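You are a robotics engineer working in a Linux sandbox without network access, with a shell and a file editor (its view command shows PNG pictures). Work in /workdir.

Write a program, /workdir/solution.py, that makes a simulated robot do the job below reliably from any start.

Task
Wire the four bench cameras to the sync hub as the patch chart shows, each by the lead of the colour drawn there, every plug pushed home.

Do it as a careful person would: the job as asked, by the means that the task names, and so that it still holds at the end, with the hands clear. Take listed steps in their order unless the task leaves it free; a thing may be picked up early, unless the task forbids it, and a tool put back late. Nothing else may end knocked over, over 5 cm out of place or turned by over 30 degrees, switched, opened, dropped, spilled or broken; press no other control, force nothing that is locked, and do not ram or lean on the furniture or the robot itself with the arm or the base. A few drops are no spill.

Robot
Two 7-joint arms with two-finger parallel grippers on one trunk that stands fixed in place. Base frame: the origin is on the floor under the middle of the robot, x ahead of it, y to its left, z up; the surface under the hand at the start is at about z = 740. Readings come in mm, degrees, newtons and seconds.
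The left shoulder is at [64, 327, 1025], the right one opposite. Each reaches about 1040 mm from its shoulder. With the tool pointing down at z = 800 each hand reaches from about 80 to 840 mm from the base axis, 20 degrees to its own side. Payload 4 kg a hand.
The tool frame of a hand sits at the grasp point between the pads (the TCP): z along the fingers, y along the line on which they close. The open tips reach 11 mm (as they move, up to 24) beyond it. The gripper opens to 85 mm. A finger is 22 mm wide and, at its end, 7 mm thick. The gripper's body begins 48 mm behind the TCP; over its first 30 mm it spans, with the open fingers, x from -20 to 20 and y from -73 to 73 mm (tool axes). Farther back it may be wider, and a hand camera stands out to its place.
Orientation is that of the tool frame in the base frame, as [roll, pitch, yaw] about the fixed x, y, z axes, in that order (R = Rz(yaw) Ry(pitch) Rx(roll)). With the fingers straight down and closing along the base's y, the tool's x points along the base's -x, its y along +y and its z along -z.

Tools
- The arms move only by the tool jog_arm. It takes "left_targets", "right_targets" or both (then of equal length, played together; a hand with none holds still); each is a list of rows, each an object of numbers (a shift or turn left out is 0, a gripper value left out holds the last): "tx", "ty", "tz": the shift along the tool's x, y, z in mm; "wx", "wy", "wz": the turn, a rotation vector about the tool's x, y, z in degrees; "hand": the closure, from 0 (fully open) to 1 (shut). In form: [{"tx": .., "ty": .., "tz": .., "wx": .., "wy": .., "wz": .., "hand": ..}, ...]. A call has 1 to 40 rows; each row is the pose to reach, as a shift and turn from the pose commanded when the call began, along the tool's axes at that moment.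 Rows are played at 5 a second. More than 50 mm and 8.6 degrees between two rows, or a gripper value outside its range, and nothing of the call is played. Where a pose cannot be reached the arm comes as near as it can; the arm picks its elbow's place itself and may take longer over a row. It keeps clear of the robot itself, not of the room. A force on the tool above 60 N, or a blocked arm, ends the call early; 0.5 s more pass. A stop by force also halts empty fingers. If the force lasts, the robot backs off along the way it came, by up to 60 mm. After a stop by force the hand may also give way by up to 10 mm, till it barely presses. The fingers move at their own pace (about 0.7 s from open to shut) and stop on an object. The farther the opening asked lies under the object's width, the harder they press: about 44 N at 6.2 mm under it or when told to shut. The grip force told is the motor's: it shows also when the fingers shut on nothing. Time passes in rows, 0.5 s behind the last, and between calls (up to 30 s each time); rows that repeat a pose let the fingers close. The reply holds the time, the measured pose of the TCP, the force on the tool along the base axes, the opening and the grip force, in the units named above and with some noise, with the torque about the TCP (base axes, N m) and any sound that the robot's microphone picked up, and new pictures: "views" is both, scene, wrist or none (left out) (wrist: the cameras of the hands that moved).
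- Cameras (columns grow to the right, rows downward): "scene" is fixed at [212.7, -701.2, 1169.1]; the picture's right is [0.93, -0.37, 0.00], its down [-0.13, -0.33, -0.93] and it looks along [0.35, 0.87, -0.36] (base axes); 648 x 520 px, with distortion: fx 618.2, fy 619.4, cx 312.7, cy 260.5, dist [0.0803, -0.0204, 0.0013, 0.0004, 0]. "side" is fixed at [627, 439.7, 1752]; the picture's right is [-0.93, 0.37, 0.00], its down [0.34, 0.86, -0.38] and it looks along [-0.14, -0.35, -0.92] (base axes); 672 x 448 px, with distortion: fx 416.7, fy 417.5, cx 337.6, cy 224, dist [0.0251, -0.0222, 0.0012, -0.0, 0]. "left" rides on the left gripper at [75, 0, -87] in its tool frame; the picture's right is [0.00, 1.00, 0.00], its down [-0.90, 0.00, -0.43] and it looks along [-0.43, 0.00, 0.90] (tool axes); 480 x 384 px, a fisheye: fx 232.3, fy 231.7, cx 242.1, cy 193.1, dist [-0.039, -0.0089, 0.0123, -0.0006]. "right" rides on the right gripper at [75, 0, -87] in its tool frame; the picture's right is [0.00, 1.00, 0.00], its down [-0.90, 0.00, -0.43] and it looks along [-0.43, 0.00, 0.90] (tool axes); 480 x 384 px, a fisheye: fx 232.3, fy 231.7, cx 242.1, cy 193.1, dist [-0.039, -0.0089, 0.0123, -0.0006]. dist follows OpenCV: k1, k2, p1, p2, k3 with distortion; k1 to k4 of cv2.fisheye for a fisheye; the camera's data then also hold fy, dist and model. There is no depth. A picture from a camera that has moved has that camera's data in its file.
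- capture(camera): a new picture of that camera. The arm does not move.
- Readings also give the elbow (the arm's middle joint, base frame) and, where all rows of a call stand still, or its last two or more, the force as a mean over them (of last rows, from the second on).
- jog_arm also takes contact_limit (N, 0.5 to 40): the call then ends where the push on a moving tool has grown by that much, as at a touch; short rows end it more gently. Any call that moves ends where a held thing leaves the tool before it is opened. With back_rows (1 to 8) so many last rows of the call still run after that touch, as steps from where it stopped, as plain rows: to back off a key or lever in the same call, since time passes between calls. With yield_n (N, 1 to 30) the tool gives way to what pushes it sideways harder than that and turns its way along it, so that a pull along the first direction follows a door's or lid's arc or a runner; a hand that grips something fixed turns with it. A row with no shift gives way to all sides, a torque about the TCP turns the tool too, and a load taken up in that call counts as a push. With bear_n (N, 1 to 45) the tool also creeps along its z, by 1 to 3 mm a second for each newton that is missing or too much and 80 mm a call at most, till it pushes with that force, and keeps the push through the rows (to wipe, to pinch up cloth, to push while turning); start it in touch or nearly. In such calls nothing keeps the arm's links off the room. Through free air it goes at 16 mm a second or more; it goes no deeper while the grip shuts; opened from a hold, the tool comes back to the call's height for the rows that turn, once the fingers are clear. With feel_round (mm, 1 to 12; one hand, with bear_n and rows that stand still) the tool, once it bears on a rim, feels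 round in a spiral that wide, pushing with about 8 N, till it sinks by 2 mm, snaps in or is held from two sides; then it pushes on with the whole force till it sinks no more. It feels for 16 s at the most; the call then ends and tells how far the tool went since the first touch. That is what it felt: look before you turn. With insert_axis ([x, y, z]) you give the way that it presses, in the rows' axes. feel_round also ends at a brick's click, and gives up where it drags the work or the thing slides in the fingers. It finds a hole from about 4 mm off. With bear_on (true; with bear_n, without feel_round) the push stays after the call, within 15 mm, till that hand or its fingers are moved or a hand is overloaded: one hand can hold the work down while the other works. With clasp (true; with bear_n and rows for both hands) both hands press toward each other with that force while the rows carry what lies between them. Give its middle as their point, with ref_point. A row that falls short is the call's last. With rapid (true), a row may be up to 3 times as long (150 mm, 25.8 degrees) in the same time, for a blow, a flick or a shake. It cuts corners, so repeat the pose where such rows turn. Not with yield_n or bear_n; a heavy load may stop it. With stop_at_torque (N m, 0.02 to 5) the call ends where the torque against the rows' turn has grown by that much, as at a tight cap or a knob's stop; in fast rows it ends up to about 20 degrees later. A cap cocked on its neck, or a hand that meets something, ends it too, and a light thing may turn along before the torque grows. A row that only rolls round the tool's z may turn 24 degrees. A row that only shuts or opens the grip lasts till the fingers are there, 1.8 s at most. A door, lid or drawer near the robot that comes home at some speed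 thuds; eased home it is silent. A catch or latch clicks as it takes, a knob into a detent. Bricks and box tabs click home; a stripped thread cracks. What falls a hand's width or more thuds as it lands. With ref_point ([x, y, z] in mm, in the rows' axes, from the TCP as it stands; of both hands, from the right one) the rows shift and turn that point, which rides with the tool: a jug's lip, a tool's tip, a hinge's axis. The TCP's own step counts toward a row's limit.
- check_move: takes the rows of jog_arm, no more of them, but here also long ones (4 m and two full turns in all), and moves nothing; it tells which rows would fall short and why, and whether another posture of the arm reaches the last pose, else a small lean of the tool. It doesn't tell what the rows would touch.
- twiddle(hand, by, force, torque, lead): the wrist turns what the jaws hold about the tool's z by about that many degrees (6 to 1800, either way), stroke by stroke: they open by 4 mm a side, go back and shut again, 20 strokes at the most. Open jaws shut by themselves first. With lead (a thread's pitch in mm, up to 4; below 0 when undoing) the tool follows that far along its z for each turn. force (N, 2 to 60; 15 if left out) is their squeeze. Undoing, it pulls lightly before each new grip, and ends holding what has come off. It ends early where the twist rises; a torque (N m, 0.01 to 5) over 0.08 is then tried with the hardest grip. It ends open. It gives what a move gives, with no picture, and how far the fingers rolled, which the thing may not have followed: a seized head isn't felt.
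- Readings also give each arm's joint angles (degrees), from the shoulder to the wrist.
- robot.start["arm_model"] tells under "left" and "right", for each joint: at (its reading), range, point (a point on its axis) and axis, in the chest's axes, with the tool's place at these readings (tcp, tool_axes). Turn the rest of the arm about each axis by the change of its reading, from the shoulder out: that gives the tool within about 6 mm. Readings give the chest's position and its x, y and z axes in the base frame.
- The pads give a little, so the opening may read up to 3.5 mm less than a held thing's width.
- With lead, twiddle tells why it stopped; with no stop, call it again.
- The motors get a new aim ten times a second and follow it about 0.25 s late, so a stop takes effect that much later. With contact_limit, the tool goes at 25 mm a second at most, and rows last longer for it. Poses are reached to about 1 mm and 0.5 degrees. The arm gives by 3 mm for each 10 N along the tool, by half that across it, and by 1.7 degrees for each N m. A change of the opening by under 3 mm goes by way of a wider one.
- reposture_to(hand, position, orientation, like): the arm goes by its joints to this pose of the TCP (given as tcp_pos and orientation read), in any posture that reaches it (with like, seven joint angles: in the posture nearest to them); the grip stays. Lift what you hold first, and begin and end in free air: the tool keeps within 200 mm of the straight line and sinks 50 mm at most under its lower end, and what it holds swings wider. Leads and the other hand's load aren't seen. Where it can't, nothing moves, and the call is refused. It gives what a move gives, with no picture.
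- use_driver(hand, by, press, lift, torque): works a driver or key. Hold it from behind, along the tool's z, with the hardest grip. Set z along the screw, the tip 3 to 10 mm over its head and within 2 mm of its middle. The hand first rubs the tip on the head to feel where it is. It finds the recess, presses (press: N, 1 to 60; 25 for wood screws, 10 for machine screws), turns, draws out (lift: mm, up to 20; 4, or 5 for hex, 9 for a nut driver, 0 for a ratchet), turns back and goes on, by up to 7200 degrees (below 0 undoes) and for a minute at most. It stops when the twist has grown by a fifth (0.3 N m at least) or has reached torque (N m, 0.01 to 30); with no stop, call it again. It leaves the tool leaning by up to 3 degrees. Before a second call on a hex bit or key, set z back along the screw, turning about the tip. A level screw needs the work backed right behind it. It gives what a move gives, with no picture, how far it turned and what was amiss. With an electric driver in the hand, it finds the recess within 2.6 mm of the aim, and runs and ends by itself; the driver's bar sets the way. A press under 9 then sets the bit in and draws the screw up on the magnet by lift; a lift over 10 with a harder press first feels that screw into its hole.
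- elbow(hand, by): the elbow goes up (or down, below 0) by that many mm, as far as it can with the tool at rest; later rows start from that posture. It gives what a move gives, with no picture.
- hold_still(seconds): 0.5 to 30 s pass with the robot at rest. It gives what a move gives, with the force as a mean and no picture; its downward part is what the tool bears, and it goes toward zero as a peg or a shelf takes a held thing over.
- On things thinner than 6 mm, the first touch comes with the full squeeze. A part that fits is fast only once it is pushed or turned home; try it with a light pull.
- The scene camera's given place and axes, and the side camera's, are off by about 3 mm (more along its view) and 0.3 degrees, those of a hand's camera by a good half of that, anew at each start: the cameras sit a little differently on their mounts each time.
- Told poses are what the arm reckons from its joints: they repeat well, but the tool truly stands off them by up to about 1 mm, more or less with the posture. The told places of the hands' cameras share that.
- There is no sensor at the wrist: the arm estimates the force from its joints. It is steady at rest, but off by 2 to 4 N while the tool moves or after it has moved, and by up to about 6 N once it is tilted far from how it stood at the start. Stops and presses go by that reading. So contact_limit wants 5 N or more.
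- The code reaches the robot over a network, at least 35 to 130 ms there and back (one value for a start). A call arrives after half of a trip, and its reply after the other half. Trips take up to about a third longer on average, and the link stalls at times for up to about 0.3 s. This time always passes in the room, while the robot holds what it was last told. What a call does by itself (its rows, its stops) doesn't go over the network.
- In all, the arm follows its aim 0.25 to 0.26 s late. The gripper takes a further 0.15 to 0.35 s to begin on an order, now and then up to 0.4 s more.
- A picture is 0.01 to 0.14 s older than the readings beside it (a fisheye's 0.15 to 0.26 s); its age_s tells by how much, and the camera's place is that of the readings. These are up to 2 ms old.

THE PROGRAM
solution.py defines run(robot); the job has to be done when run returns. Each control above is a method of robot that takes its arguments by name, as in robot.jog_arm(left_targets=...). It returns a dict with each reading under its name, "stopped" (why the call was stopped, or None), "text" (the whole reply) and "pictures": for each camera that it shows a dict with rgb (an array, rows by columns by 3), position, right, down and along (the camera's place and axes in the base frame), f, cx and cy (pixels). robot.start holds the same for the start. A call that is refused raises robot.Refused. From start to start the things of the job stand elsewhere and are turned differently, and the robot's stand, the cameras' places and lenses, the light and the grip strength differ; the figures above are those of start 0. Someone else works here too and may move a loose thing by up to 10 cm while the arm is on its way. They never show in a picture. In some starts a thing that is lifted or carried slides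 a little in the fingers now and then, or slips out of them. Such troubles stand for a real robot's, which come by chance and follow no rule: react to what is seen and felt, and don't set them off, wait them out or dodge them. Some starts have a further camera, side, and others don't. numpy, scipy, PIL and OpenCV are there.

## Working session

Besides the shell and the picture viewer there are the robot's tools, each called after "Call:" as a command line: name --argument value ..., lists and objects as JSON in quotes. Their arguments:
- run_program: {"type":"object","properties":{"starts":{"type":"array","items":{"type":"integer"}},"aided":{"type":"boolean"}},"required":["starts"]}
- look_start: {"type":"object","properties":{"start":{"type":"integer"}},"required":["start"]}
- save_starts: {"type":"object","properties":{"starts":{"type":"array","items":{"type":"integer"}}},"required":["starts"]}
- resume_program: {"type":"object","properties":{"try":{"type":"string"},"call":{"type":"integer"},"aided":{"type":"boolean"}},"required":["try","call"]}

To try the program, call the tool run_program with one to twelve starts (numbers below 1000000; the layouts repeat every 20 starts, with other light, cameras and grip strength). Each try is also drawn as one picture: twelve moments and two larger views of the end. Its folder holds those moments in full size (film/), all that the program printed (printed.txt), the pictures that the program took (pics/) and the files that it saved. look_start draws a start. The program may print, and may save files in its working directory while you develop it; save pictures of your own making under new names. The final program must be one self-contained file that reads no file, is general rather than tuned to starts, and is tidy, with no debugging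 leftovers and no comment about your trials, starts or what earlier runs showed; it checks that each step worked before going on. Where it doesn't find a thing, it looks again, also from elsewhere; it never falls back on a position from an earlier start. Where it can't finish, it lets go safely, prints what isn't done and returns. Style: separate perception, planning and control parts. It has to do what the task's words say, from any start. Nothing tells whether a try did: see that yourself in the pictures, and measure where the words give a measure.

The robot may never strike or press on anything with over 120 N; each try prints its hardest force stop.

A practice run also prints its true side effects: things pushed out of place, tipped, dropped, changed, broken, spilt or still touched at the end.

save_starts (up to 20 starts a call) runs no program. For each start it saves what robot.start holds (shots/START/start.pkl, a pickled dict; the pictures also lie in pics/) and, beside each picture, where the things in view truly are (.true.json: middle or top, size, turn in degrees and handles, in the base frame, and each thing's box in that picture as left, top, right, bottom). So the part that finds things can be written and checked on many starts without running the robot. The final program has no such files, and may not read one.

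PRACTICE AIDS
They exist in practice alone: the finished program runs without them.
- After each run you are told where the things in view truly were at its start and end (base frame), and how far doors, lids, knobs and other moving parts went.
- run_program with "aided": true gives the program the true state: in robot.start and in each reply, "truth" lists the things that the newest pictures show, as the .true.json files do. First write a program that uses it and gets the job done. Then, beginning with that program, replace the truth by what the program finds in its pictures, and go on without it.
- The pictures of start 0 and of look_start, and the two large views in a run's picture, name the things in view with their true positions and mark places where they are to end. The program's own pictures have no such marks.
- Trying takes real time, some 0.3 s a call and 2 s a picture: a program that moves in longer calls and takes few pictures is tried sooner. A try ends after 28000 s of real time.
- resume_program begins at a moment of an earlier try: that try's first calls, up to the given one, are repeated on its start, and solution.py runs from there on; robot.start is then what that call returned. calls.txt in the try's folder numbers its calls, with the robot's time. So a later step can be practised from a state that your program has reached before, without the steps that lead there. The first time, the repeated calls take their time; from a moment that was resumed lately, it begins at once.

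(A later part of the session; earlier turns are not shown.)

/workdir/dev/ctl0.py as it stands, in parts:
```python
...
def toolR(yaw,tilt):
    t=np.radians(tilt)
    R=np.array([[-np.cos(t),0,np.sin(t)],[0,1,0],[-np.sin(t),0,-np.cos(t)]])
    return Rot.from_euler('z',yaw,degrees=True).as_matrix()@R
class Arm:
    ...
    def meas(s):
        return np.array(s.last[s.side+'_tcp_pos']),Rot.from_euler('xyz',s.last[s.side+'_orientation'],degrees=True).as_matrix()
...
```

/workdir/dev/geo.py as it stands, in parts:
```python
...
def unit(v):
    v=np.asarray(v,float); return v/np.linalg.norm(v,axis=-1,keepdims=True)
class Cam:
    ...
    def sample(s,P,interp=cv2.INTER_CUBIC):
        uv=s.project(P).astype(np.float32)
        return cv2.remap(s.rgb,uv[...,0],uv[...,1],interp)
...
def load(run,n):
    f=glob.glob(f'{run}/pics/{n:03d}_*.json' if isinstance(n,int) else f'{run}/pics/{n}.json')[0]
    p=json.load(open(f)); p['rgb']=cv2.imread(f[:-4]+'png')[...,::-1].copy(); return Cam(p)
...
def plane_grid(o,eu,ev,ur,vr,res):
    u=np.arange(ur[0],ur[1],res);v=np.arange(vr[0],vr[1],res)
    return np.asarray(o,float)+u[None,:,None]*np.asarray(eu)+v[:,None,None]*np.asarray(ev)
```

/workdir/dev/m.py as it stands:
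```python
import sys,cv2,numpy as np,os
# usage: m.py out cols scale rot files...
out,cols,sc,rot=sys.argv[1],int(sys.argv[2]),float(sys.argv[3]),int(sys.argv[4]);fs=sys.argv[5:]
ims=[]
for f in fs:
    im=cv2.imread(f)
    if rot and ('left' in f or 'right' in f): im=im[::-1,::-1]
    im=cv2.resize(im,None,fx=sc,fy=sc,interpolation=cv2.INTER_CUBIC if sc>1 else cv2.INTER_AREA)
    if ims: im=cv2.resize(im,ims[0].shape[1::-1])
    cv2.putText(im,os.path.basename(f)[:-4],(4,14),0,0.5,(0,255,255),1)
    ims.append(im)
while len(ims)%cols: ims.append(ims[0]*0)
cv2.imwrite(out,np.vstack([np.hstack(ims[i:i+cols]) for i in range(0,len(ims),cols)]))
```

```bash
cd /workdir; D=$(ls -d runs/* | tail -1); cat $D/printed.txt | cut -c1-250; P=$D/pics; python3 dev/m.py view/a.png 4 1 1 $(ls $P/*_right.png | tail -n +2) $(ls $P/*_scene.png | tail -n +2)
```

```text
right t 2.5 want [560.   0. 900.] err [-0.3  0.5  0.1] [-0.13  0.18 -0.13] F [0.4, -0.2, -0.7] w 85.2 0.1 M [0.14, 0.04, 0.0]
right t 4.1 want [594.9  20.1 827.3] err [ 0.33 -0.16  0.88] [ 0.27  0.15 -0.12] F [0.7, -0.7, -0.1] w 25.7 0.0 M [0.28, 0.12, 0.12]
right t 6.3 want [604.7  22.  787.3] err [0.32 0.63 0.78] [ 0.27  0.15 -0.12] F [-0.5, -0.6, 0.0] w 25.7 0.0 M [0.12, -0.04, 0.06]
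right t 8.2 want [604.7  22.  767.3] err [-0.18  0.83  0.18] [ 0.27  0.15 -0.12] F [-0.1, 0.1, -0.3] w 25.7 0.0 M [-0.03, -0.08, -0.02]
right t 10.3 want [604.7  22.  767.3] err [-0.18  0.83  0.18] [ 0.27  0.15 -0.12] F [0.0, 0.1, -0.4] w 15.2 44.4 M [-0.03, -0.08, -0.03]
right t 12.1 want [604.7  22.  807.3] err [0.02 0.53 0.18] [ 0.27  0.15 -0.12] F [0.4, -0.5, -0.8] w 15.2 43.7 M [0.07, 0.09, -0.09]
right t 14.0 want [606.   62.1 802.5] err [-0.29  0.6   0.08] [-0.1   0.1   0.17] F [0.4, 0.4, -0.4] w 15.2 43.9 M [-0.05, -0.05, -0.05]
right t 15.7 want [623.   62.1 802.5] err [0.01 0.9  0.58] [-0.1   0.1   0.17] F [-0.3, -1.1, 0.2] w 15.2 43.9 M [0.16, 0.03, -0.02]
right t 16.9 want [627.   62.1 802.5] err [-0.59  0.3   0.48] [-0.1   0.2   0.17] F [0.4, -0.9, -0.6] w 14.9 43.7 M [0.06, 0.06, -0.01]
right t 18.1 want [628.   62.1 802.5] err [-0.09  1.    0.58] [-0.1   0.1   0.17] F [-0.1, -0.5, -0.7] w 14.9 43.9 M [0.06, -0.06, 0.02]
right t 19.3 want [629.   62.1 802.5] err [-0.39  0.7   0.28] [-0.1   0.1   0.17] F [-0.2, -0.9, -0.2] w 14.9 44.4 M [0.09, -0.02, 0.0]
right t 20.6 want [630.   62.1 802.5] err [-0.49  0.2   0.18] [-0.1   0.1   0.17] F [-0.3, -0.7, -0.3] w 14.9 43.9 M [0.11, 0.03, -0.02]
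right t 21.7 want [631.   62.1 802.5] err [-0.39  0.7   0.28] [-0.1   0.2   0.17] F [-1.6, -1.0, 0.1] w 14.9 44.3 M [0.11, 0.0, -0.01]
right t 22.9 want [632.   62.1 802.5] err [-0.89  0.6   0.28] [-0.   0.2  0.2] F [-2.6, -0.3, 0.2] w 14.9 43.3 M [0.11, 0.03, -0.02]
right t 24.1 want [633.   62.1 802.5] err [-0.79  0.6   0.38] [-0.1   0.3   0.17] F [-4.0, -1.1, 0.5] w 14.9 44.2 M [0.08, 0.07, 0.0]
right t 25.2 want [634.   62.1 802.5] err [-1.29  0.7   0.38] [-0.1   0.3   0.07] F [-4.6, -1.8, 0.6] w 14.9 44.2 M [0.11, 0.1, 0.0]
right t 26.4 want [635.   62.1 802.5] err [-0.79  0.8   0.28] [-0.1   0.3   0.07] F [-3.0, -1.3, 0.5] w 14.9 44.2 M [0.09, 0.16, 0.01]
right t 27.7 want [636.   62.1 802.5] err [-1.09  0.7   0.38] [-0.1   0.3   0.07] F [-4.4, -2.1, 0.8] w 14.9 44.2 M [0.13, 0.15, 0.02]
right t 28.9 want [637.   62.1 802.5] err [-1.79  0.7   0.38] [-0.1   0.4   0.07] F [-5.3, -2.2, 1.5] w 14.9 43.8 M [0.07, 0.2, 0.0]
right t 30.1 want [638.   62.1 802.5] err [-2.19  0.6   0.58] [-0.1   0.4   0.07] F [-6.5, -2.0, 1.8] w 14.9 43.7 M [0.06, 0.23, 0.01]
right t 31.4 want [639.   62.1 802.5] err [-2.99  0.6   0.58] [-0.1   0.4   0.07] F [-7.4, -2.6, 3.1] w 14.9 43.6 M [0.07, 0.18, 0.01]
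right t 32.5 want [640.   62.1 802.5] err [-3.69  0.6   0.68] [-0.1   0.5   0.17] F [-8.2, -2.2, 2.5] w 14.9 44.1 M [0.11, 0.18, 0.03]
right t 33.7 want [641.   62.1 802.5] err [-4.09  1.    0.28] [-0.1   0.3  -0.03] F [-10.4, -3.8, 4.6] w 14.9 43.8 M [0.03, 0.24, -0.01]
right t 35.0 want [642.   62.1 802.5] err [-5.09  1.    0.28] [-0.1   0.3  -0.03] F [-10.3, -3.7, 4.5] w 14.9 44.1 M [0.03, 0.23, -0.01]
right t 36.2 want [643.   62.1 802.5] err [-5.69  1.    0.28] [-0.1   0.4   0.07] F [-11.3, -3.7, 5.1] w 14.9 44.1 M [0.03, 0.28, -0.01]
right t 37.4 want [644.   62.1 802.5] err [-3.49  0.6   0.28] [-0.   0.3  0.1] F [-8.9, -1.7, 3.5] w 14.9 44.1 M [-0.07, 0.18, 0.06]
    ['heard: snap']
right t 38.6 want [645.   62.1 802.5] err [-3.49  0.7   0.18] [-0.1   0.3   0.07] F [-9.9, -2.3, 3.6] w 14.9 43.8 M [-0.08, 0.18, 0.02]
right t 39.9 want [643.   62.1 802.5] err [-1.49  0.7   0.08] [-0.   0.1 -0. ] F [-6.8, -1.4, 2.5] w 14.9 44.0 M [-0.05, 0.06, 0.03]
right t 41.1 want [641.   62.1 802.5] err [0.41 0.6  0.08] [ 0.1  -0.1   0.13] F [-1.5, 0.9, -0.5] w 14.9 43.7 M [-0.04, 0.0, 0.07]
right t 42.3 want [640.   62.1 802.5] err [1.41 0.6  0.08] [ 0.1  -0.1   0.13] F [-0.8, 0.7, -0.5] w 14.9 43.6 M [-0.05, 0.0, 0.06]
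right t 43.5 want [639.   62.1 802.5] err [ 2.41  0.5  -0.02] [ 0.1  -0.2   0.13] F [2.3, 2.1, -1.6] w 14.9 44.0 M [-0.03, -0.05, 0.09]
right t 44.6 want [638.   62.1 802.5] err [ 3.31  0.5  -0.02] [ 0.1  -0.3   0.13] F [3.9, 2.2, -2.0] w 14.9 43.3 M [-0.04, -0.02, 0.09]
right t 45.8 want [637.   62.1 802.5] err [ 4.31  0.5  -0.12] [ 0.19 -0.4   0.15] F [5.3, 2.1, -2.5] w 14.9 44.0 M [-0.02, -0.03, 0.1]
right t 47.0 want [636.   62.1 802.5] err [ 5.21  0.4  -0.12] [ 0.19 -0.5   0.15] F [7.5, 3.2, -3.7] w 14.9 43.2 M [0.01, -0.07, 0.14]
right t 48.2 want [635.   62.1 802.5] err [5.41 0.6  0.08] [ 0.19 -0.6   0.15] F [8.6, 3.0, -3.7] w 14.9 43.8 M [0.0, -0.03, 0.12]
right t 49.4 want [633.   62.1 802.5] err [ 6.11  0.2  -0.12] [ 0.19 -0.7   0.15] F [9.0, 2.7, -4.0] w 14.9 43.6 M [0.03, -0.11, 0.14]
right t 50.5 want [641.   62.1 802.5] err [-1.69  0.4   0.18] [-0.1   0.1   0.07] F [-3.9, -2.0, 0.4] w 14.9 43.6 M [0.1, -0.05, 0.02]
right t 51.7 want [643.   62.1 802.5] err [-3.49  0.4   0.28] [-0.19  0.3   0.05] F [-7.3, -3.7, 1.8] w 14.9 43.4 M [0.11, 0.03, 0.02]
right t 52.9 want [644.   62.1 802.5] err [-4.39  0.5   0.38] [-0.19  0.4   0.05] F [-8.6, -3.6, 2.2] w 14.9 43.6 M [0.15, 0.04, -0.01]
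right t 54.1 want [641.   62.1 802.5] err [-1.39  0.5   0.18] [-0.1   0.1   0.07] F [-4.1, -2.5, 0.5] w 14.9 43.4 M [0.19, -0.04, 0.04]
right t 56.7 want [641.   62.1 802.5] err [-1.39  0.5   0.18] [-0.1   0.1   0.07] F [-0.4, -0.8, -0.7] w 21.7 0.1 M [0.19, -0.09, 0.05]
right t 58.4 want [636.   62.1 827.5] err [ 0.31  0.8  -0.32] [-0.1   0.1   0.07] F [0.7, -0.5, 0.2] w 21.7 0.1 M [0.15, 0.09, 0.09]
right t 59.9 want [636.   62.1 887.5] err [-0.09  0.2  -0.32] [-0.1   0.1   0.07] F [0.4, -0.1, -0.1] w 21.7 0.0 M [0.0, 0.1, 0.03]
right t 61.7 want [520.   0. 950.] err [0.2 0.5 0.1] [ 0.1  -0.2   0.03] F [0.3, 0.1, -0.9] w 85.2 0.0 M [0.03, -0.05, -0.08]
```

View /workdir/view/a.png

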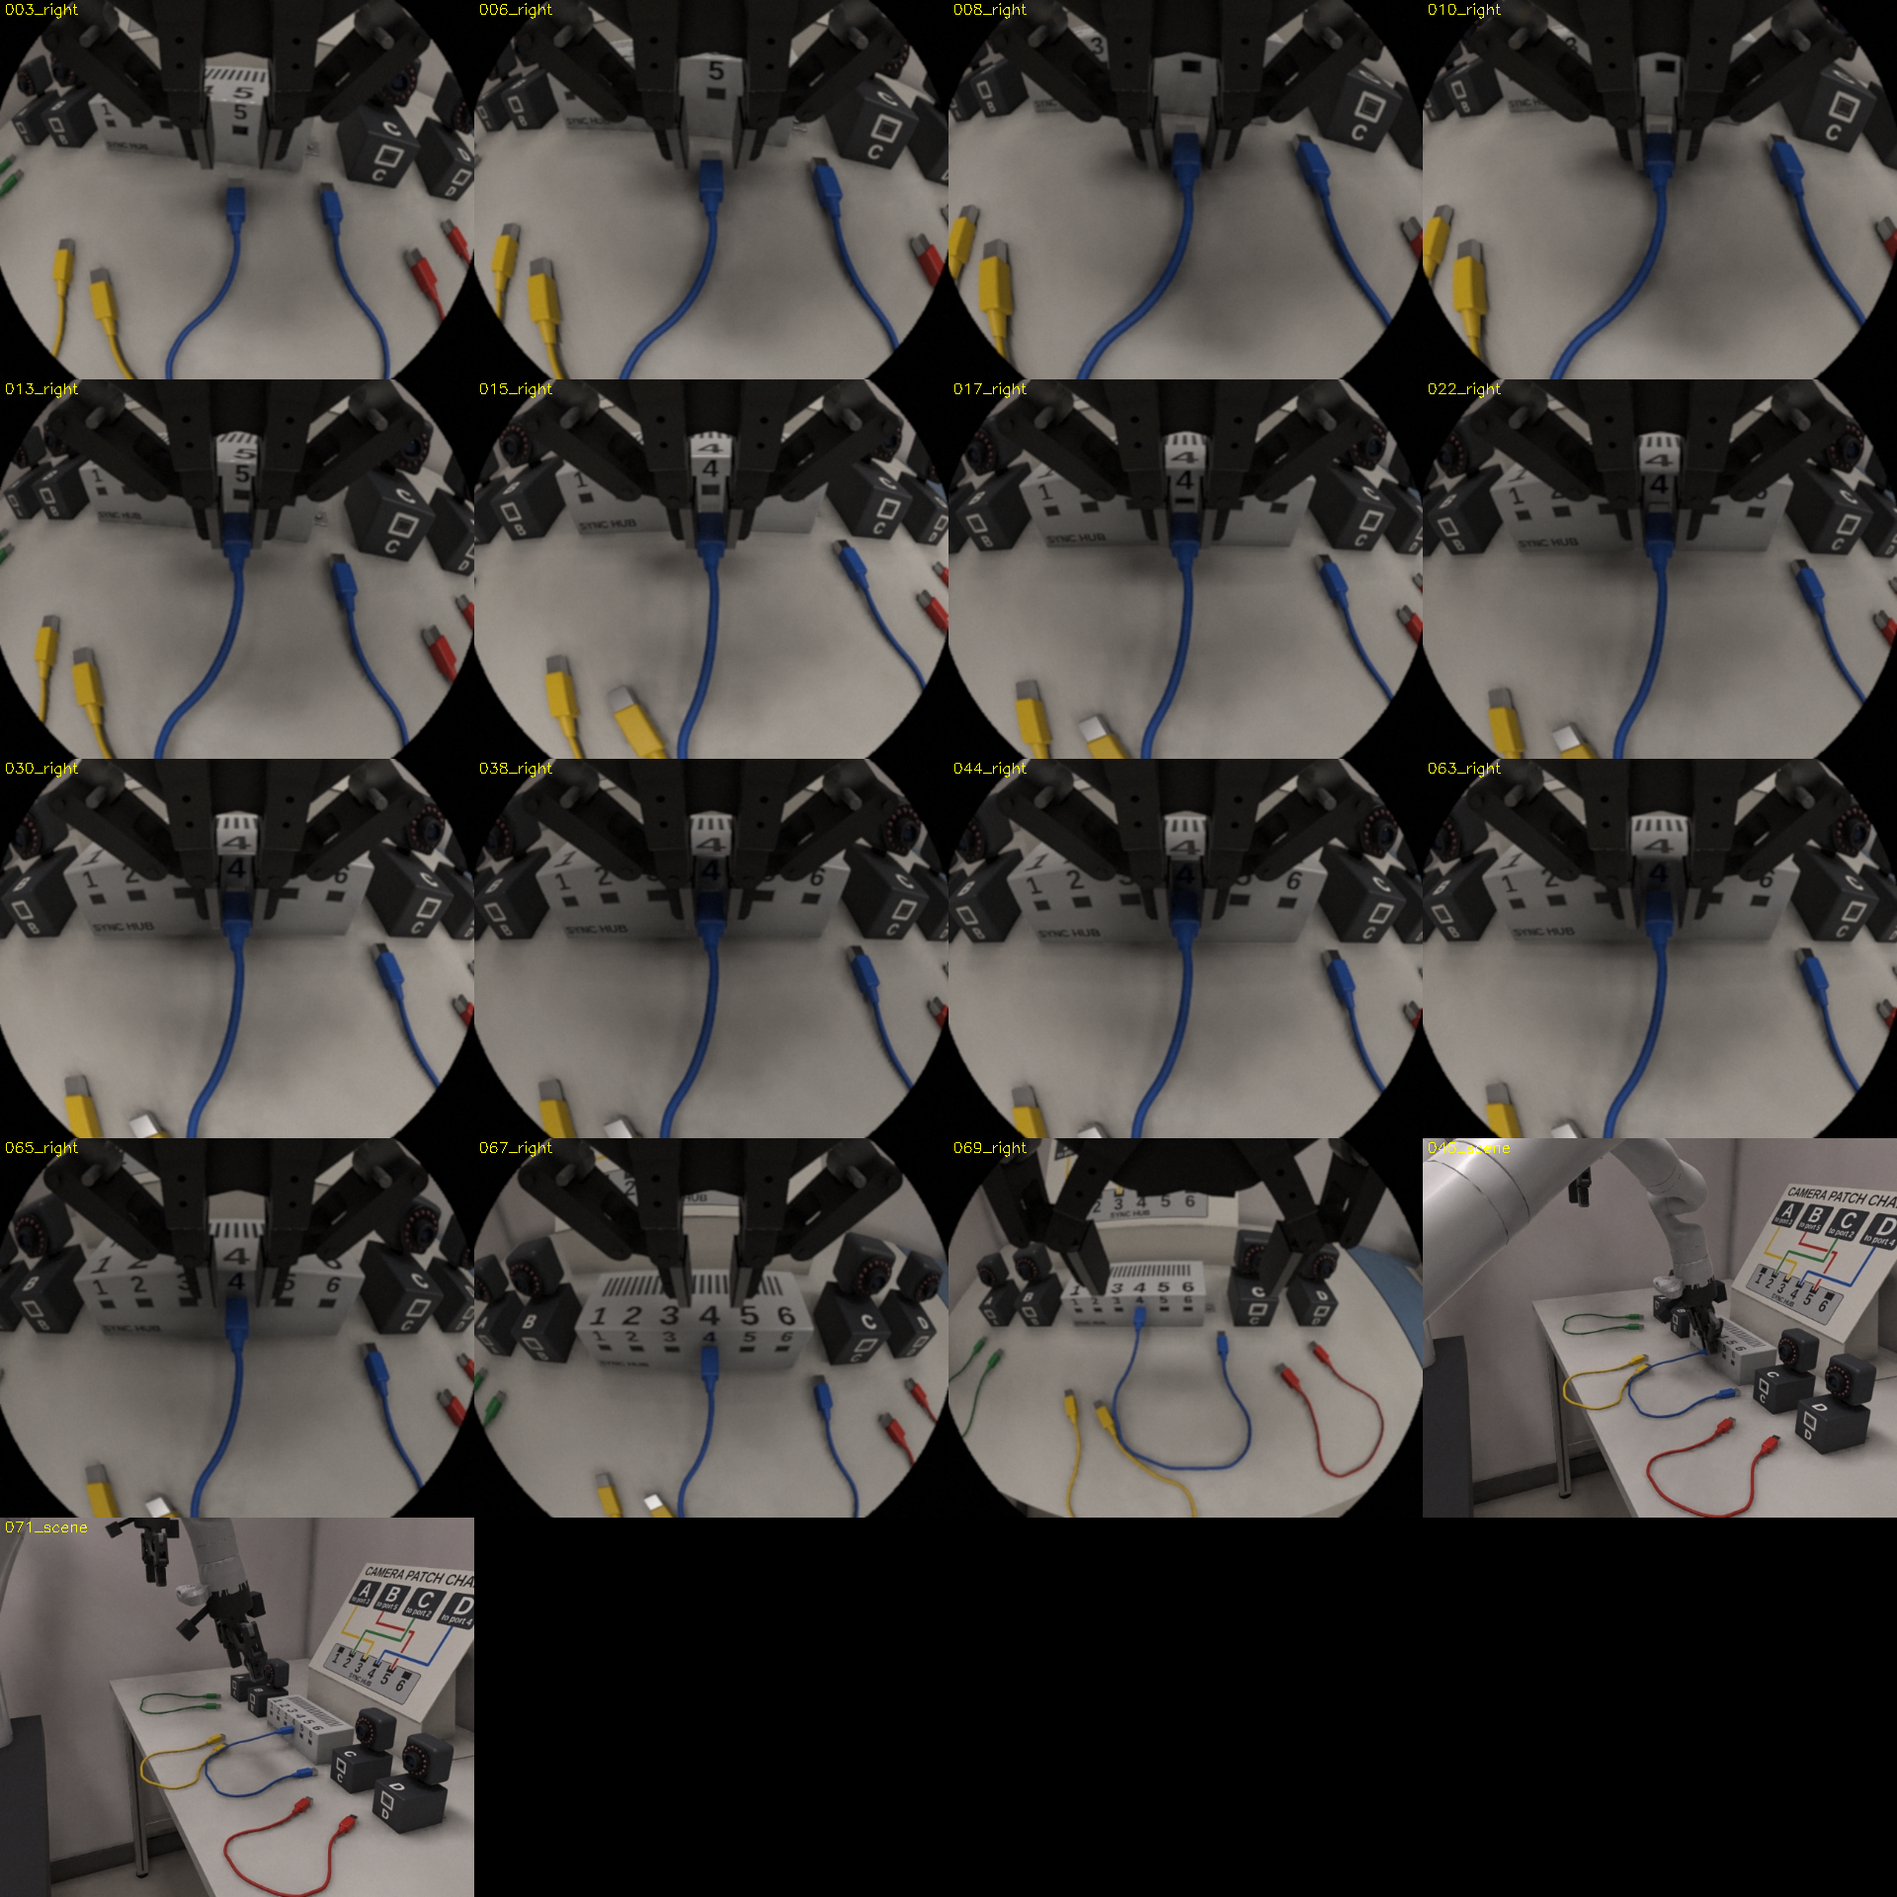

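```bash
cd /workdir; python3 - <<'E'
import sys;sys.path.insert(0,'dev')
from geo import *
import pickle
for i in range(20):
    s=pickle.load(open(f'shots/{i}/start.pkl','rb'))
    print(i,s['left_joint angles'],s['left_elbow'],'|',s['right_joint angles'],s['right_elbow'])
E
cat runs/004_start0/calls.txt | head -3; cat runs/004_start0/pics/003_right.json
```

```text
0 [126.1, -41.9, 77.5, 91.7, 41.1, 97.0, 133.4] [230.9, 546.8, 1342.0] | [13.3, 21.1, -25.4, 76.7, 8.9, 84.1, 141.8] [205.8, -302.0, 1418.1]
1 [-20.8, 22.5, -42.0, 92.2, 15.7, 71.4, 155.9] [205.0, 392.0, 1414.9] | [22.1, 24.4, -17.6, 78.3, 7.3, 78.4, 140.3] [220.9, -271.0, 1408.9]
2 [-5.2, 13.6, -34.7, 87.3, 7.8, 81.5, 150.2] [155.1, 345.1, 1435.1] | [-31.8, 21.4, -72.3, 89.1, 20.5, 84.5, 138.6] [181.1, -416.0, 1418.9]
3 [6.2, 20.5, -31.7, 83.0, 10.8, 79.5, 141.7] [204.2, 320.2, 1420.0] | [-30.4, 33.4, -68.3, 88.1, 31.3, 79.8, 139.7] [250.0, -453.1, 1378.9]
4 [-30.4, 24.1, -58.5, 83.7, 20.5, 83.6, 151.9] [199.9, 421.0, 1411.0] | [11.2, 23.9, -29.7, 82.8, 12.0, 76.4, 138.3] [225.1, -303.9, 1410.9]
5 [17.9, 23.1, -21.4, 79.1, 8.4, 79.3, 140.7] [217.1, 285.1, 1413.2] | [30.0, 26.5, 54.3, 89.9, -22.1, 74.9, -152.7] [231.0, -241.0, 1398.9]
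6 [0.1, 28.1, -32.1, 75.6, 14.7, 80.2, 148.4] [255.0, 336.0, 1397.9] | [-20.8, 29.7, -57.8, 80.0, 24.9, 83.7, 143.8] [248.0, -409.8, 1393.0]
7 [-1.3, 29.5, -36.2, 74.3, 17.0, 81.5, 146.2] [263.9, 341.0, 1392.9] | [-13.7, 28.7, -49.0, 78.4, 21.5, 82.2, 145.5] [250.1, -385.2, 1395.9]
8 [-2.9, 12.2, -29.6, 89.8, 6.0, 79.5, 152.8] [146.0, 340.0, 1436.8] | [-31.9, 20.7, -73.1, 84.7, 19.8, 89.0, 139.5] [176.0, -414.2, 1420.9]
9 [-1.8, 15.8, -34.5, 83.9, 8.9, 83.1, 147.2] [171.1, 340.2, 1431.1] | [-5.4, 19.2, -43.3, 83.7, 13.1, 82.3, 142.0] [192.9, -350.1, 1424.0]
10 [-15.0, 18.8, -31.6, 90.3, 10.1, 73.7, 161.9] [186.0, 370.1, 1424.0] | [-9.6, 18.0, -47.1, 81.2, 13.1, 86.4, 143.0] [182.0, -357.9, 1426.1]
11 [-26.4, 38.5, -71.8, 86.2, 36.7, 81.8, 133.2] [286.0, 452.9, 1358.1] | [-14.8, 31.1, -51.7, 81.5, 24.4, 79.0, 142.4] [263.9, -392.0, 1387.9]
12 [-23.7, 20.6, -44.3, 88.6, 14.6, 76.8, 157.8] [189.1, 394.3, 1419.9] | [-0.2, 21.3, -41.0, 82.0, 13.9, 81.7, 139.4] [209.0, -337.9, 1417.9]
13 [50.2, 14.0, 62.3, 88.1, -12.4, 85.4, -167.5] [136.1, 252.9, 1432.2] | [-0.4, 17.6, -36.6, 79.8, 10.4, 86.0, 144.4] [184.0, -338.1, 1427.1]
14 [4.6, 29.1, -27.3, 75.6, 13.1, 78.3, 148.4] [261.9, 320.0, 1393.9] | [28.7, 24.4, 53.4, 88.9, -19.9, 76.7, -153.3] [220.8, -251.0, 1405.9]
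15 [-0.7, 19.3, -38.1, 84.2, 11.9, 80.6, 142.3] [195.1, 338.0, 1423.1] | [-22.7, 18.3, -60.4, 85.3, 15.9, 85.4, 142.4] [174.1, -386.7, 1426.0]
16 [31.6, 41.1, -7.9, 43.1, 5.2, 96.0, 143.0] [297.9, 190.0, 1343.1] | [35.5, 26.4, 72.2, 89.7, -25.3, 82.4, -141.6] [222.0, -225.7, 1399.1]
17 [3.7, 19.3, -35.1, 76.0, 11.0, 88.0, 142.4] [196.0, 327.9, 1422.9] | [-39.9, 33.6, -81.1, 84.5, 33.3, 89.6, 140.2] [228.0, -484.0, 1379.1]
18 [-4.4, 19.9, -24.3, 80.3, 8.1, 81.5, 160.1] [200.0, 347.1, 1420.9] | [-19.6, 29.5, -54.3, 83.2, 24.0, 79.4, 144.5] [248.0, -405.9, 1393.9]
19 [7.2, 20.7, -31.4, 81.1, 10.7, 81.1, 141.4] [204.9, 318.1, 1420.0] | [29.9, 27.1, 52.1, 87.5, -21.8, 76.0, -155.7] [233.9, -238.9, 1396.9]
1 2.5 s jog_arm
2 4.1 s jog_arm
3 4.2 s capture
{"position": [503.4, 0.7, 893.7], "right": [-0.1891, 0.982, 0.0058], "down": [0.7481, 0.1403, 0.6486], "along": [0.6361, 0.1269, -0.7611], "f": 232.3, "cx": 242.1, "cy": 193.1, "fy": 231.7, "dist": [-0.039, -0.0089, 0.0123, -0.0006], "model": "fisheye", "age_s": 0.203}
```

```bash
cd /workdir; cat > dev/kin0.py <<'E'
import sys;sys.path.insert(0,'dev')
from geo import *
from ctl0 import toolR
import pickle
class Kin:
    def __init__(s,start,side):
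        m=start['arm_model'][side]; A=np.array(start['chest axes']); o=np.array(start['chest position'])
        s.q0=np.array(m['at']); s.lim=np.array(m['range']); s.pt=np.array(m['point'])@A+o; s.ax=unit(np.array(m['axis'])@A)
        s.tcp=np.array(m['tcp'])@A+o; s.R0=(np.array(m['tool_axes'])@A).T
    def fk(s,q):
        R=np.eye(3);t=np.zeros(3);P=[];A=[]
        Rs=Rot.from_rotvec(s.ax*np.radians(q-s.q0)[:,None]).as_matrix()
        for i in range(7):
            P.append(R@s.pt[i]+t);A.append(R@s.ax[i])
            t=t+R@(s.pt[i]-Rs[i]@s.pt[i]);R=R@Rs[i]
        return R@s.tcp+t,R@s.R0,np.array(P),np.array(A)
    def ik(s,p,Rt,q,pref=None):
        q=np.array(q,float)
        for it in range(60):
            x,R,P,A=s.fk(q); e=np.r_[p-x,300*Rot.from_matrix(Rt@R.T).as_rotvec()]
            J=np.vstack([np.cross(A,x-P).T,300*A.T])
            Ji=J.T@np.linalg.inv(J@J.T+100*np.eye(6))
            dq=np.degrees(Ji@e)
            if pref is not None and it<40: dq+=(np.eye(7)-Ji@J)@(pref-q)*.3
            dq*=min(1,15/np.abs(dq).max()); q=np.clip(q+dq,s.lim[:,0]+3,s.lim[:,1]-3)
        return q,np.linalg.norm(e)
if __name__=='__main__':
    st=pickle.load(open('shots/5/start.pkl','rb'));K=Kin(st,'left')
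    pref=np.array([0,30,-20,90,15,50,150.])
    for tilt in (5,15,25):
        print('tilt',tilt)
        for x in range(250,800,75):
            row=[]
            for y in range(550,-450,-100):
                q,e=K.ik(np.array([x,y,790.]),toolR(0,tilt),pref,pref)
                row.append(f"{q[3]:4.0f}/{q[5]:3.0f}/{q[6]:4.0f}" if e<1 else '     --      ')
            print(x,' '.join(row))
    for yaw in (-90,-60,-30,0,30,60,90):
        q,e=K.ik(np.array([500,200,790.]),toolR(yaw,15),pref,pref);print(yaw,q.round(),e.round(1))
    K=Kin(st,'right')
    for yaw in (-90,-60,-30,0,30,60,90):
        q,e=K.ik(np.array([500,-200,790.]),toolR(yaw,15),pref,pref);print(yaw,q.round(),e.round(1))
E
python3 dev/kin0.py
```

```text
tilt 5
250  136/ 25/ 172      --            --            --            --        129/ 20/ 105  112/ 31/  97   93/ 43/  95   69/ 56/  95   34/ 76/  98
325  128/ 28/ 172  138/ 13/ 172      --        142/  9/ 142  133/ 15/ 125  121/ 25/ 113  105/ 35/ 106   86/ 46/ 103   62/ 60/ 103   20/ 83/ 106
400  117/ 33/ 172  126/ 21/ 172  130/ 17/ 159  129/ 18/ 144  122/ 23/ 131  111/ 30/ 121   96/ 40/ 114   77/ 51/ 111   51/ 65/ 110      --      
475  105/ 40/ 172  113/ 29/ 172  116/ 26/ 161  115/ 27/ 148  109/ 31/ 137   99/ 37/ 128   84/ 46/ 122   65/ 57/ 118   35/ 74/ 118      --      
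550      --         98/ 38/ 172  102/ 35/ 164  100/ 35/ 152   95/ 39/ 143   85/ 45/ 135   70/ 54/ 129   48/ 66/ 126      --            --      
625      --         82/ 48/ 172   85/ 44/ 167   84/ 45/ 157   78/ 48/ 148   68/ 54/ 141   51/ 64/ 136   19/ 81/ 135      --            --      
700      --            --         66/ 55/ 170   65/ 56/ 162   58/ 59/ 154   46/ 66/ 148   19/ 81/ 145      --            --            --      
775      --            --            --         37/ 70/ 167   27/ 76/ 161      --            --            --            --            --      
tilt 15
250  142/  8/ 172      --            --            --            --        134/ 11/ 104  116/ 26/  84   96/ 40/  82   73/ 53/  86   40/ 71/  92
325  135/ 10/ 172      --            --            --        141/  0/ 136  127/ 13/ 110  111/ 27/  94   91/ 40/  92   68/ 54/  94   32/ 74/  99
400  125/ 15/ 172  135/  2/ 170  140/ -3/ 162  139/ -1/ 150  131/  7/ 132  119/ 17/ 114  103/ 30/ 103   84/ 43/ 100   60/ 57/ 102   13/ 83/ 109
475  114/ 22/ 172  123/ 11/ 170  127/  7/ 157  125/  8/ 145  119/ 14/ 132  108/ 23/ 119   93/ 34/ 112   74/ 47/ 109   48/ 62/ 110      --      
550  101/ 30/ 172  109/ 20/ 172  113/ 17/ 159  111/ 18/ 146  106/ 22/ 135   95/ 30/ 126   81/ 40/ 120   61/ 53/ 117   28/ 71/ 119      --      
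625   86/ 39/ 172   94/ 29/ 172   97/ 26/ 162   96/ 27/ 150   91/ 31/ 141   81/ 38/ 133   66/ 48/ 128   43/ 61/ 126      --            --      
700      --         77/ 39/ 172   80/ 36/ 166   79/ 37/ 155   73/ 41/ 147   63/ 48/ 140   45/ 58/ 136      --            --            --      
775      --            --         60/ 47/ 170   58/ 48/ 161   51/ 53/ 154   37/ 61/ 149      --            --            --            --      
tilt 25
250      --            --            --            --            --        138/  5/ 112  119/ 21/  81   99/ 39/  69   76/ 52/  75   43/ 69/  84
325  141/-16/ 172      --            --            --            --        133/  3/ 121  116/ 18/  93   96/ 36/  79   72/ 51/  83   39/ 69/  91
400  133/ -7/ 172      --            --            --        139/-10/ 150  126/  4/ 125  110/ 19/ 100   90/ 36/  88   66/ 51/  91   29/ 72/ 100
475  122/  1/ 172  132/-11/ 170  137/-15/ 168  135/-12/ 160  128/ -3/ 145  116/  8/ 124  101/ 22/ 105   82/ 37/  97   57/ 53/ 100      --      
550  111/ 10/ 172  119/ -1/ 167  123/ -5/ 161  122/ -3/ 153  116/  4/ 140  105/ 14/ 123   90/ 27/ 110   71/ 41/ 106   44/ 58/ 109      --      
625   97/ 19/ 172  105/  9/ 168  109/  6/ 158  107/  7/ 148  102/ 12/ 137   92/ 22/ 125   77/ 33/ 117   57/ 47/ 116   18/ 69/ 121      --      
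700   82/ 29/ 172   89/ 19/ 171   93/ 16/ 159   92/ 17/ 149   86/ 22/ 139   76/ 30/ 131   61/ 41/ 126   35/ 57/ 126      --            --      
775      --         71/ 31/ 172   75/ 27/ 164   73/ 28/ 154   68/ 33/ 145   56/ 41/ 139   37/ 53/ 136      --            --            --      
-90 [ -34.   91. -100.  105.   83.   86.  172.] 137.1
-60 [-30.  56. -62. 113.  66.  40. 172.] 3.0
-30 [ -1.  37. -20. 118.  33.  14. 165.] 0.0
0 [ 19.  35.  -0. 118.  23.  14. 139.] 0.0
30 [ 32.  37.  10. 114.  16.  22. 112.] 0.0
60 [ 36.  40.  14. 106.  10.  34.  86.] 0.0
90 [36. 44. 16. 98.  3. 46. 64.] 0.0
-90 [36. 44. 16. 98.  3. 46. 64.] 0.0
-60 [ 36.  40.  14. 106.  10.  34.  86.] 0.0
-30 [ 32.  37.  10. 114.  16.  22. 112.] 0.0
0 [ 19.  35.  -0. 118.  23.  14. 139.] 0.0
30 [ -1.  37. -20. 118.  33.  14. 165.] 0.0
60 [-30.  56. -62. 113.  66.  40. 172.] 3.0
90 [ -33.   90. -100.  105.   83.   86.  172.] 136.9
```

```bash
cd /workdir; python3 - <<'E'
import sys;sys.path.insert(0,'dev')
from geo import *
import pickle
def top(i,z,res=4,x=(-600,1500),y=(-1100,1500),cams=('scene','side','left','right')):
    s=pickle.load(open(f'shots/{i}/start.pkl','rb'));ims=[]
    for k in cams:
        c=Cam(s['pictures'][k]);G=plane_grid([0,0,z],[0,-1,0],[-1,0,0],(-y[1],-y[0]),(-x[1],-x[0]),res)
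        im=c.sample(G); im[((G-c.pos)@c.R[2])<50]=0
        im=np.clip(im*1.5,0,255).astype(np.uint8)
        for v in range(-1000,1600,500):
            cv2.line(im,(int((y[1]-v)/res),0),(int((y[1]-v)/res),9999),(0,255,255) if v else (255,0,0));cv2.line(im,(0,int((x[1]-v)/res)),(9999,int((x[1]-v)/res)),(0,255,255) if v else (255,0,0))
        ims.append(im)
    return np.hstack(ims)
cv2.imwrite('view/a.png',np.vstack([top(0,0,cams=('scene','side','left')),top(16,0,cams=('scene','side','left')),top(0,740,cams=('scene','side','left'))])[...,::-1])
E
```

```text
(no output)
```

View /workdir/view/a.png

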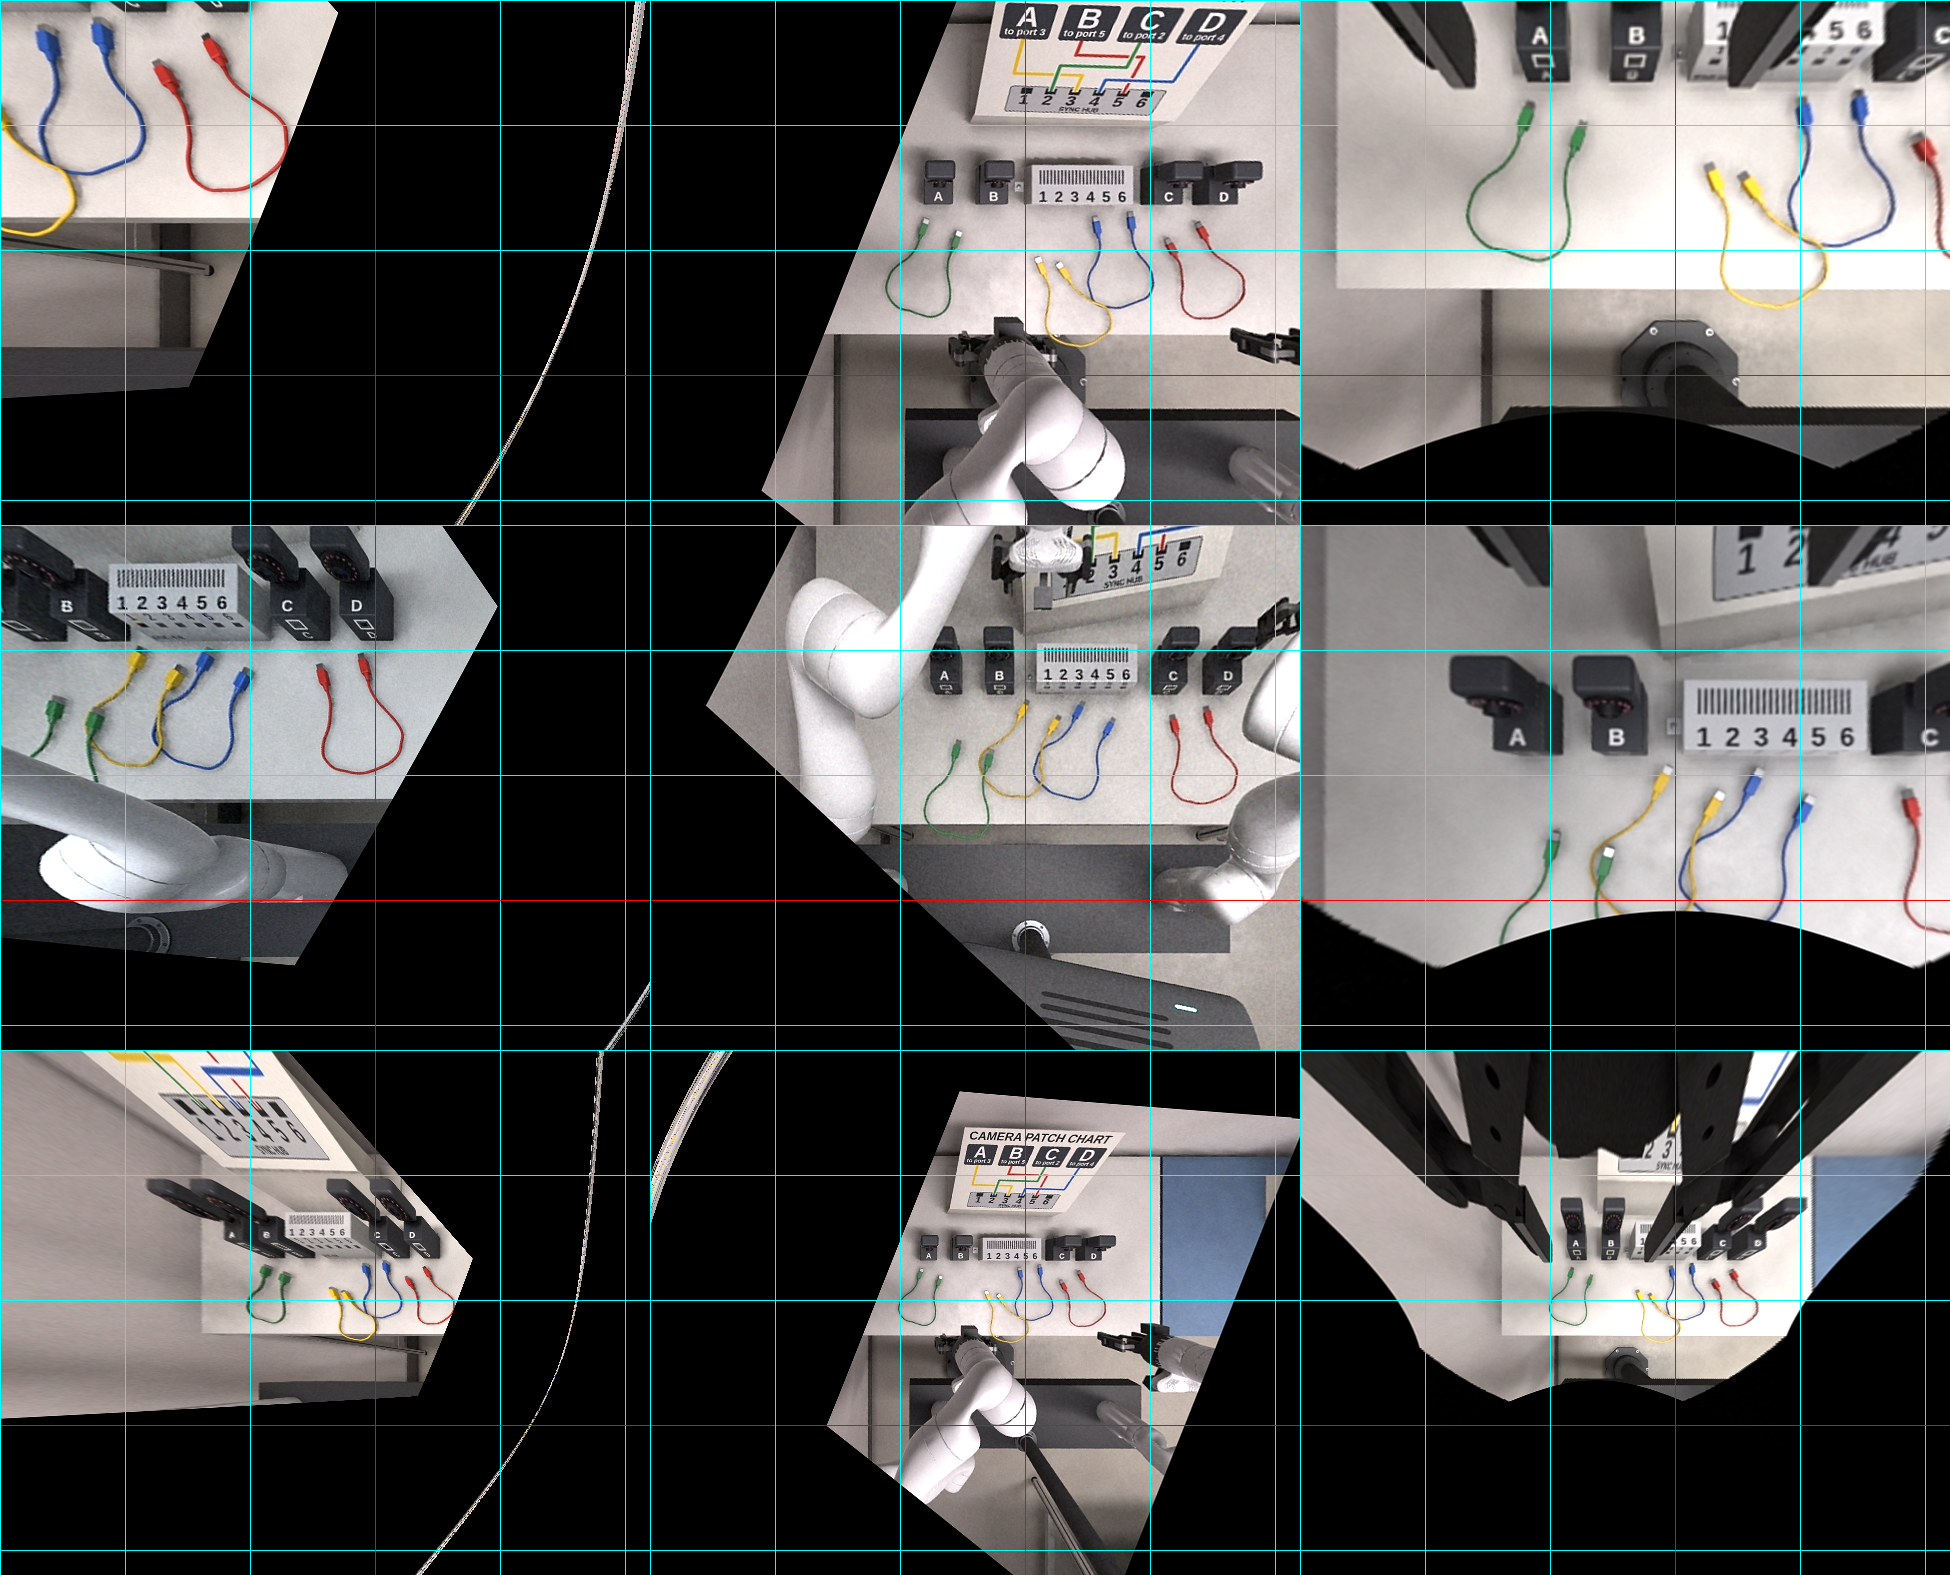

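```bash
cd /workdir; cat dev/ctl0.py > solution.py; cat >> solution.py <<'E'
def run(robot):
    L=Arm(robot,'left');R=Arm(robot,'right')
    import io,contextlib
    def go(A,x,y,yaw,tilt=15,z=930):
        with contextlib.redirect_stdout(io.StringIO()):
            r=A.go([x,y,z],toolR(yaw,tilt),step=48)
        m,mR=A.meas(); e=np.linalg.norm(m-[x,y,z]); a=np.degrees(Rot.from_matrix(mR@toolR(yaw,tilt).T).magnitude())
        if e>3 or a>1.5: A.p,A.R=m,mR
        print(A.side,r['t'],(x,y,yaw),'err %.0f %.0f'%(e,a),np.round(r[A.side+'_joint angles']).astype(int),np.round(r[A.side+'_elbow']).astype(int),r['stopped'] or '')
    for A,s in ((L,1),(R,-1)):
        try:
            r=robot.reposture_to(hand=A.side,position=[440,s*260,1020],orientation=[180,15,180],like=[-10,20,-40,100,20,50,150])
            print(r['t'],r[A.side+'_joint angles'],r[A.side+'_tcp_pos'],r[A.side+'_orientation'],r['text'].split('\n')[-1])
            A.last=r;A.p,A.R=A.meas()
        except robot.Refused as e: print('refused',e)
    go(R,400,-420,0)
    for x,y,yaw in [(500,300,0),(500,300,-36),(580,100,0),(580,-100,0),(420,0,35),(420,0,-35),(420,380,0),(420,380,-30),(420,380,80),(580,400,0),(580,100,0),(350,250,0),(450,250,0)]:
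        go(L,x,y,yaw)
    print(robot.check_move(left_targets=[dict(wz=30),dict(wz=60),dict(wz=90),dict(tx=-500,wz=0)]))
    print(robot.check_move(left_targets=[dict(tx=-100,ty=-200),dict(tx=-100,ty=-300)]))
    go(L,400,400,0)
    for x,y,yaw in [(500,300,0),(500,300,-36),(580,100,0),(580,-100,0),(420,0,35),(420,0,-35),(420,380,0),(420,380,-30),(420,380,80),(580,450,0),(580,100,0),(350,250,0),(450,250,0)]:
        go(R,x,-y,-yaw)
E
```

```text
(no output)
```

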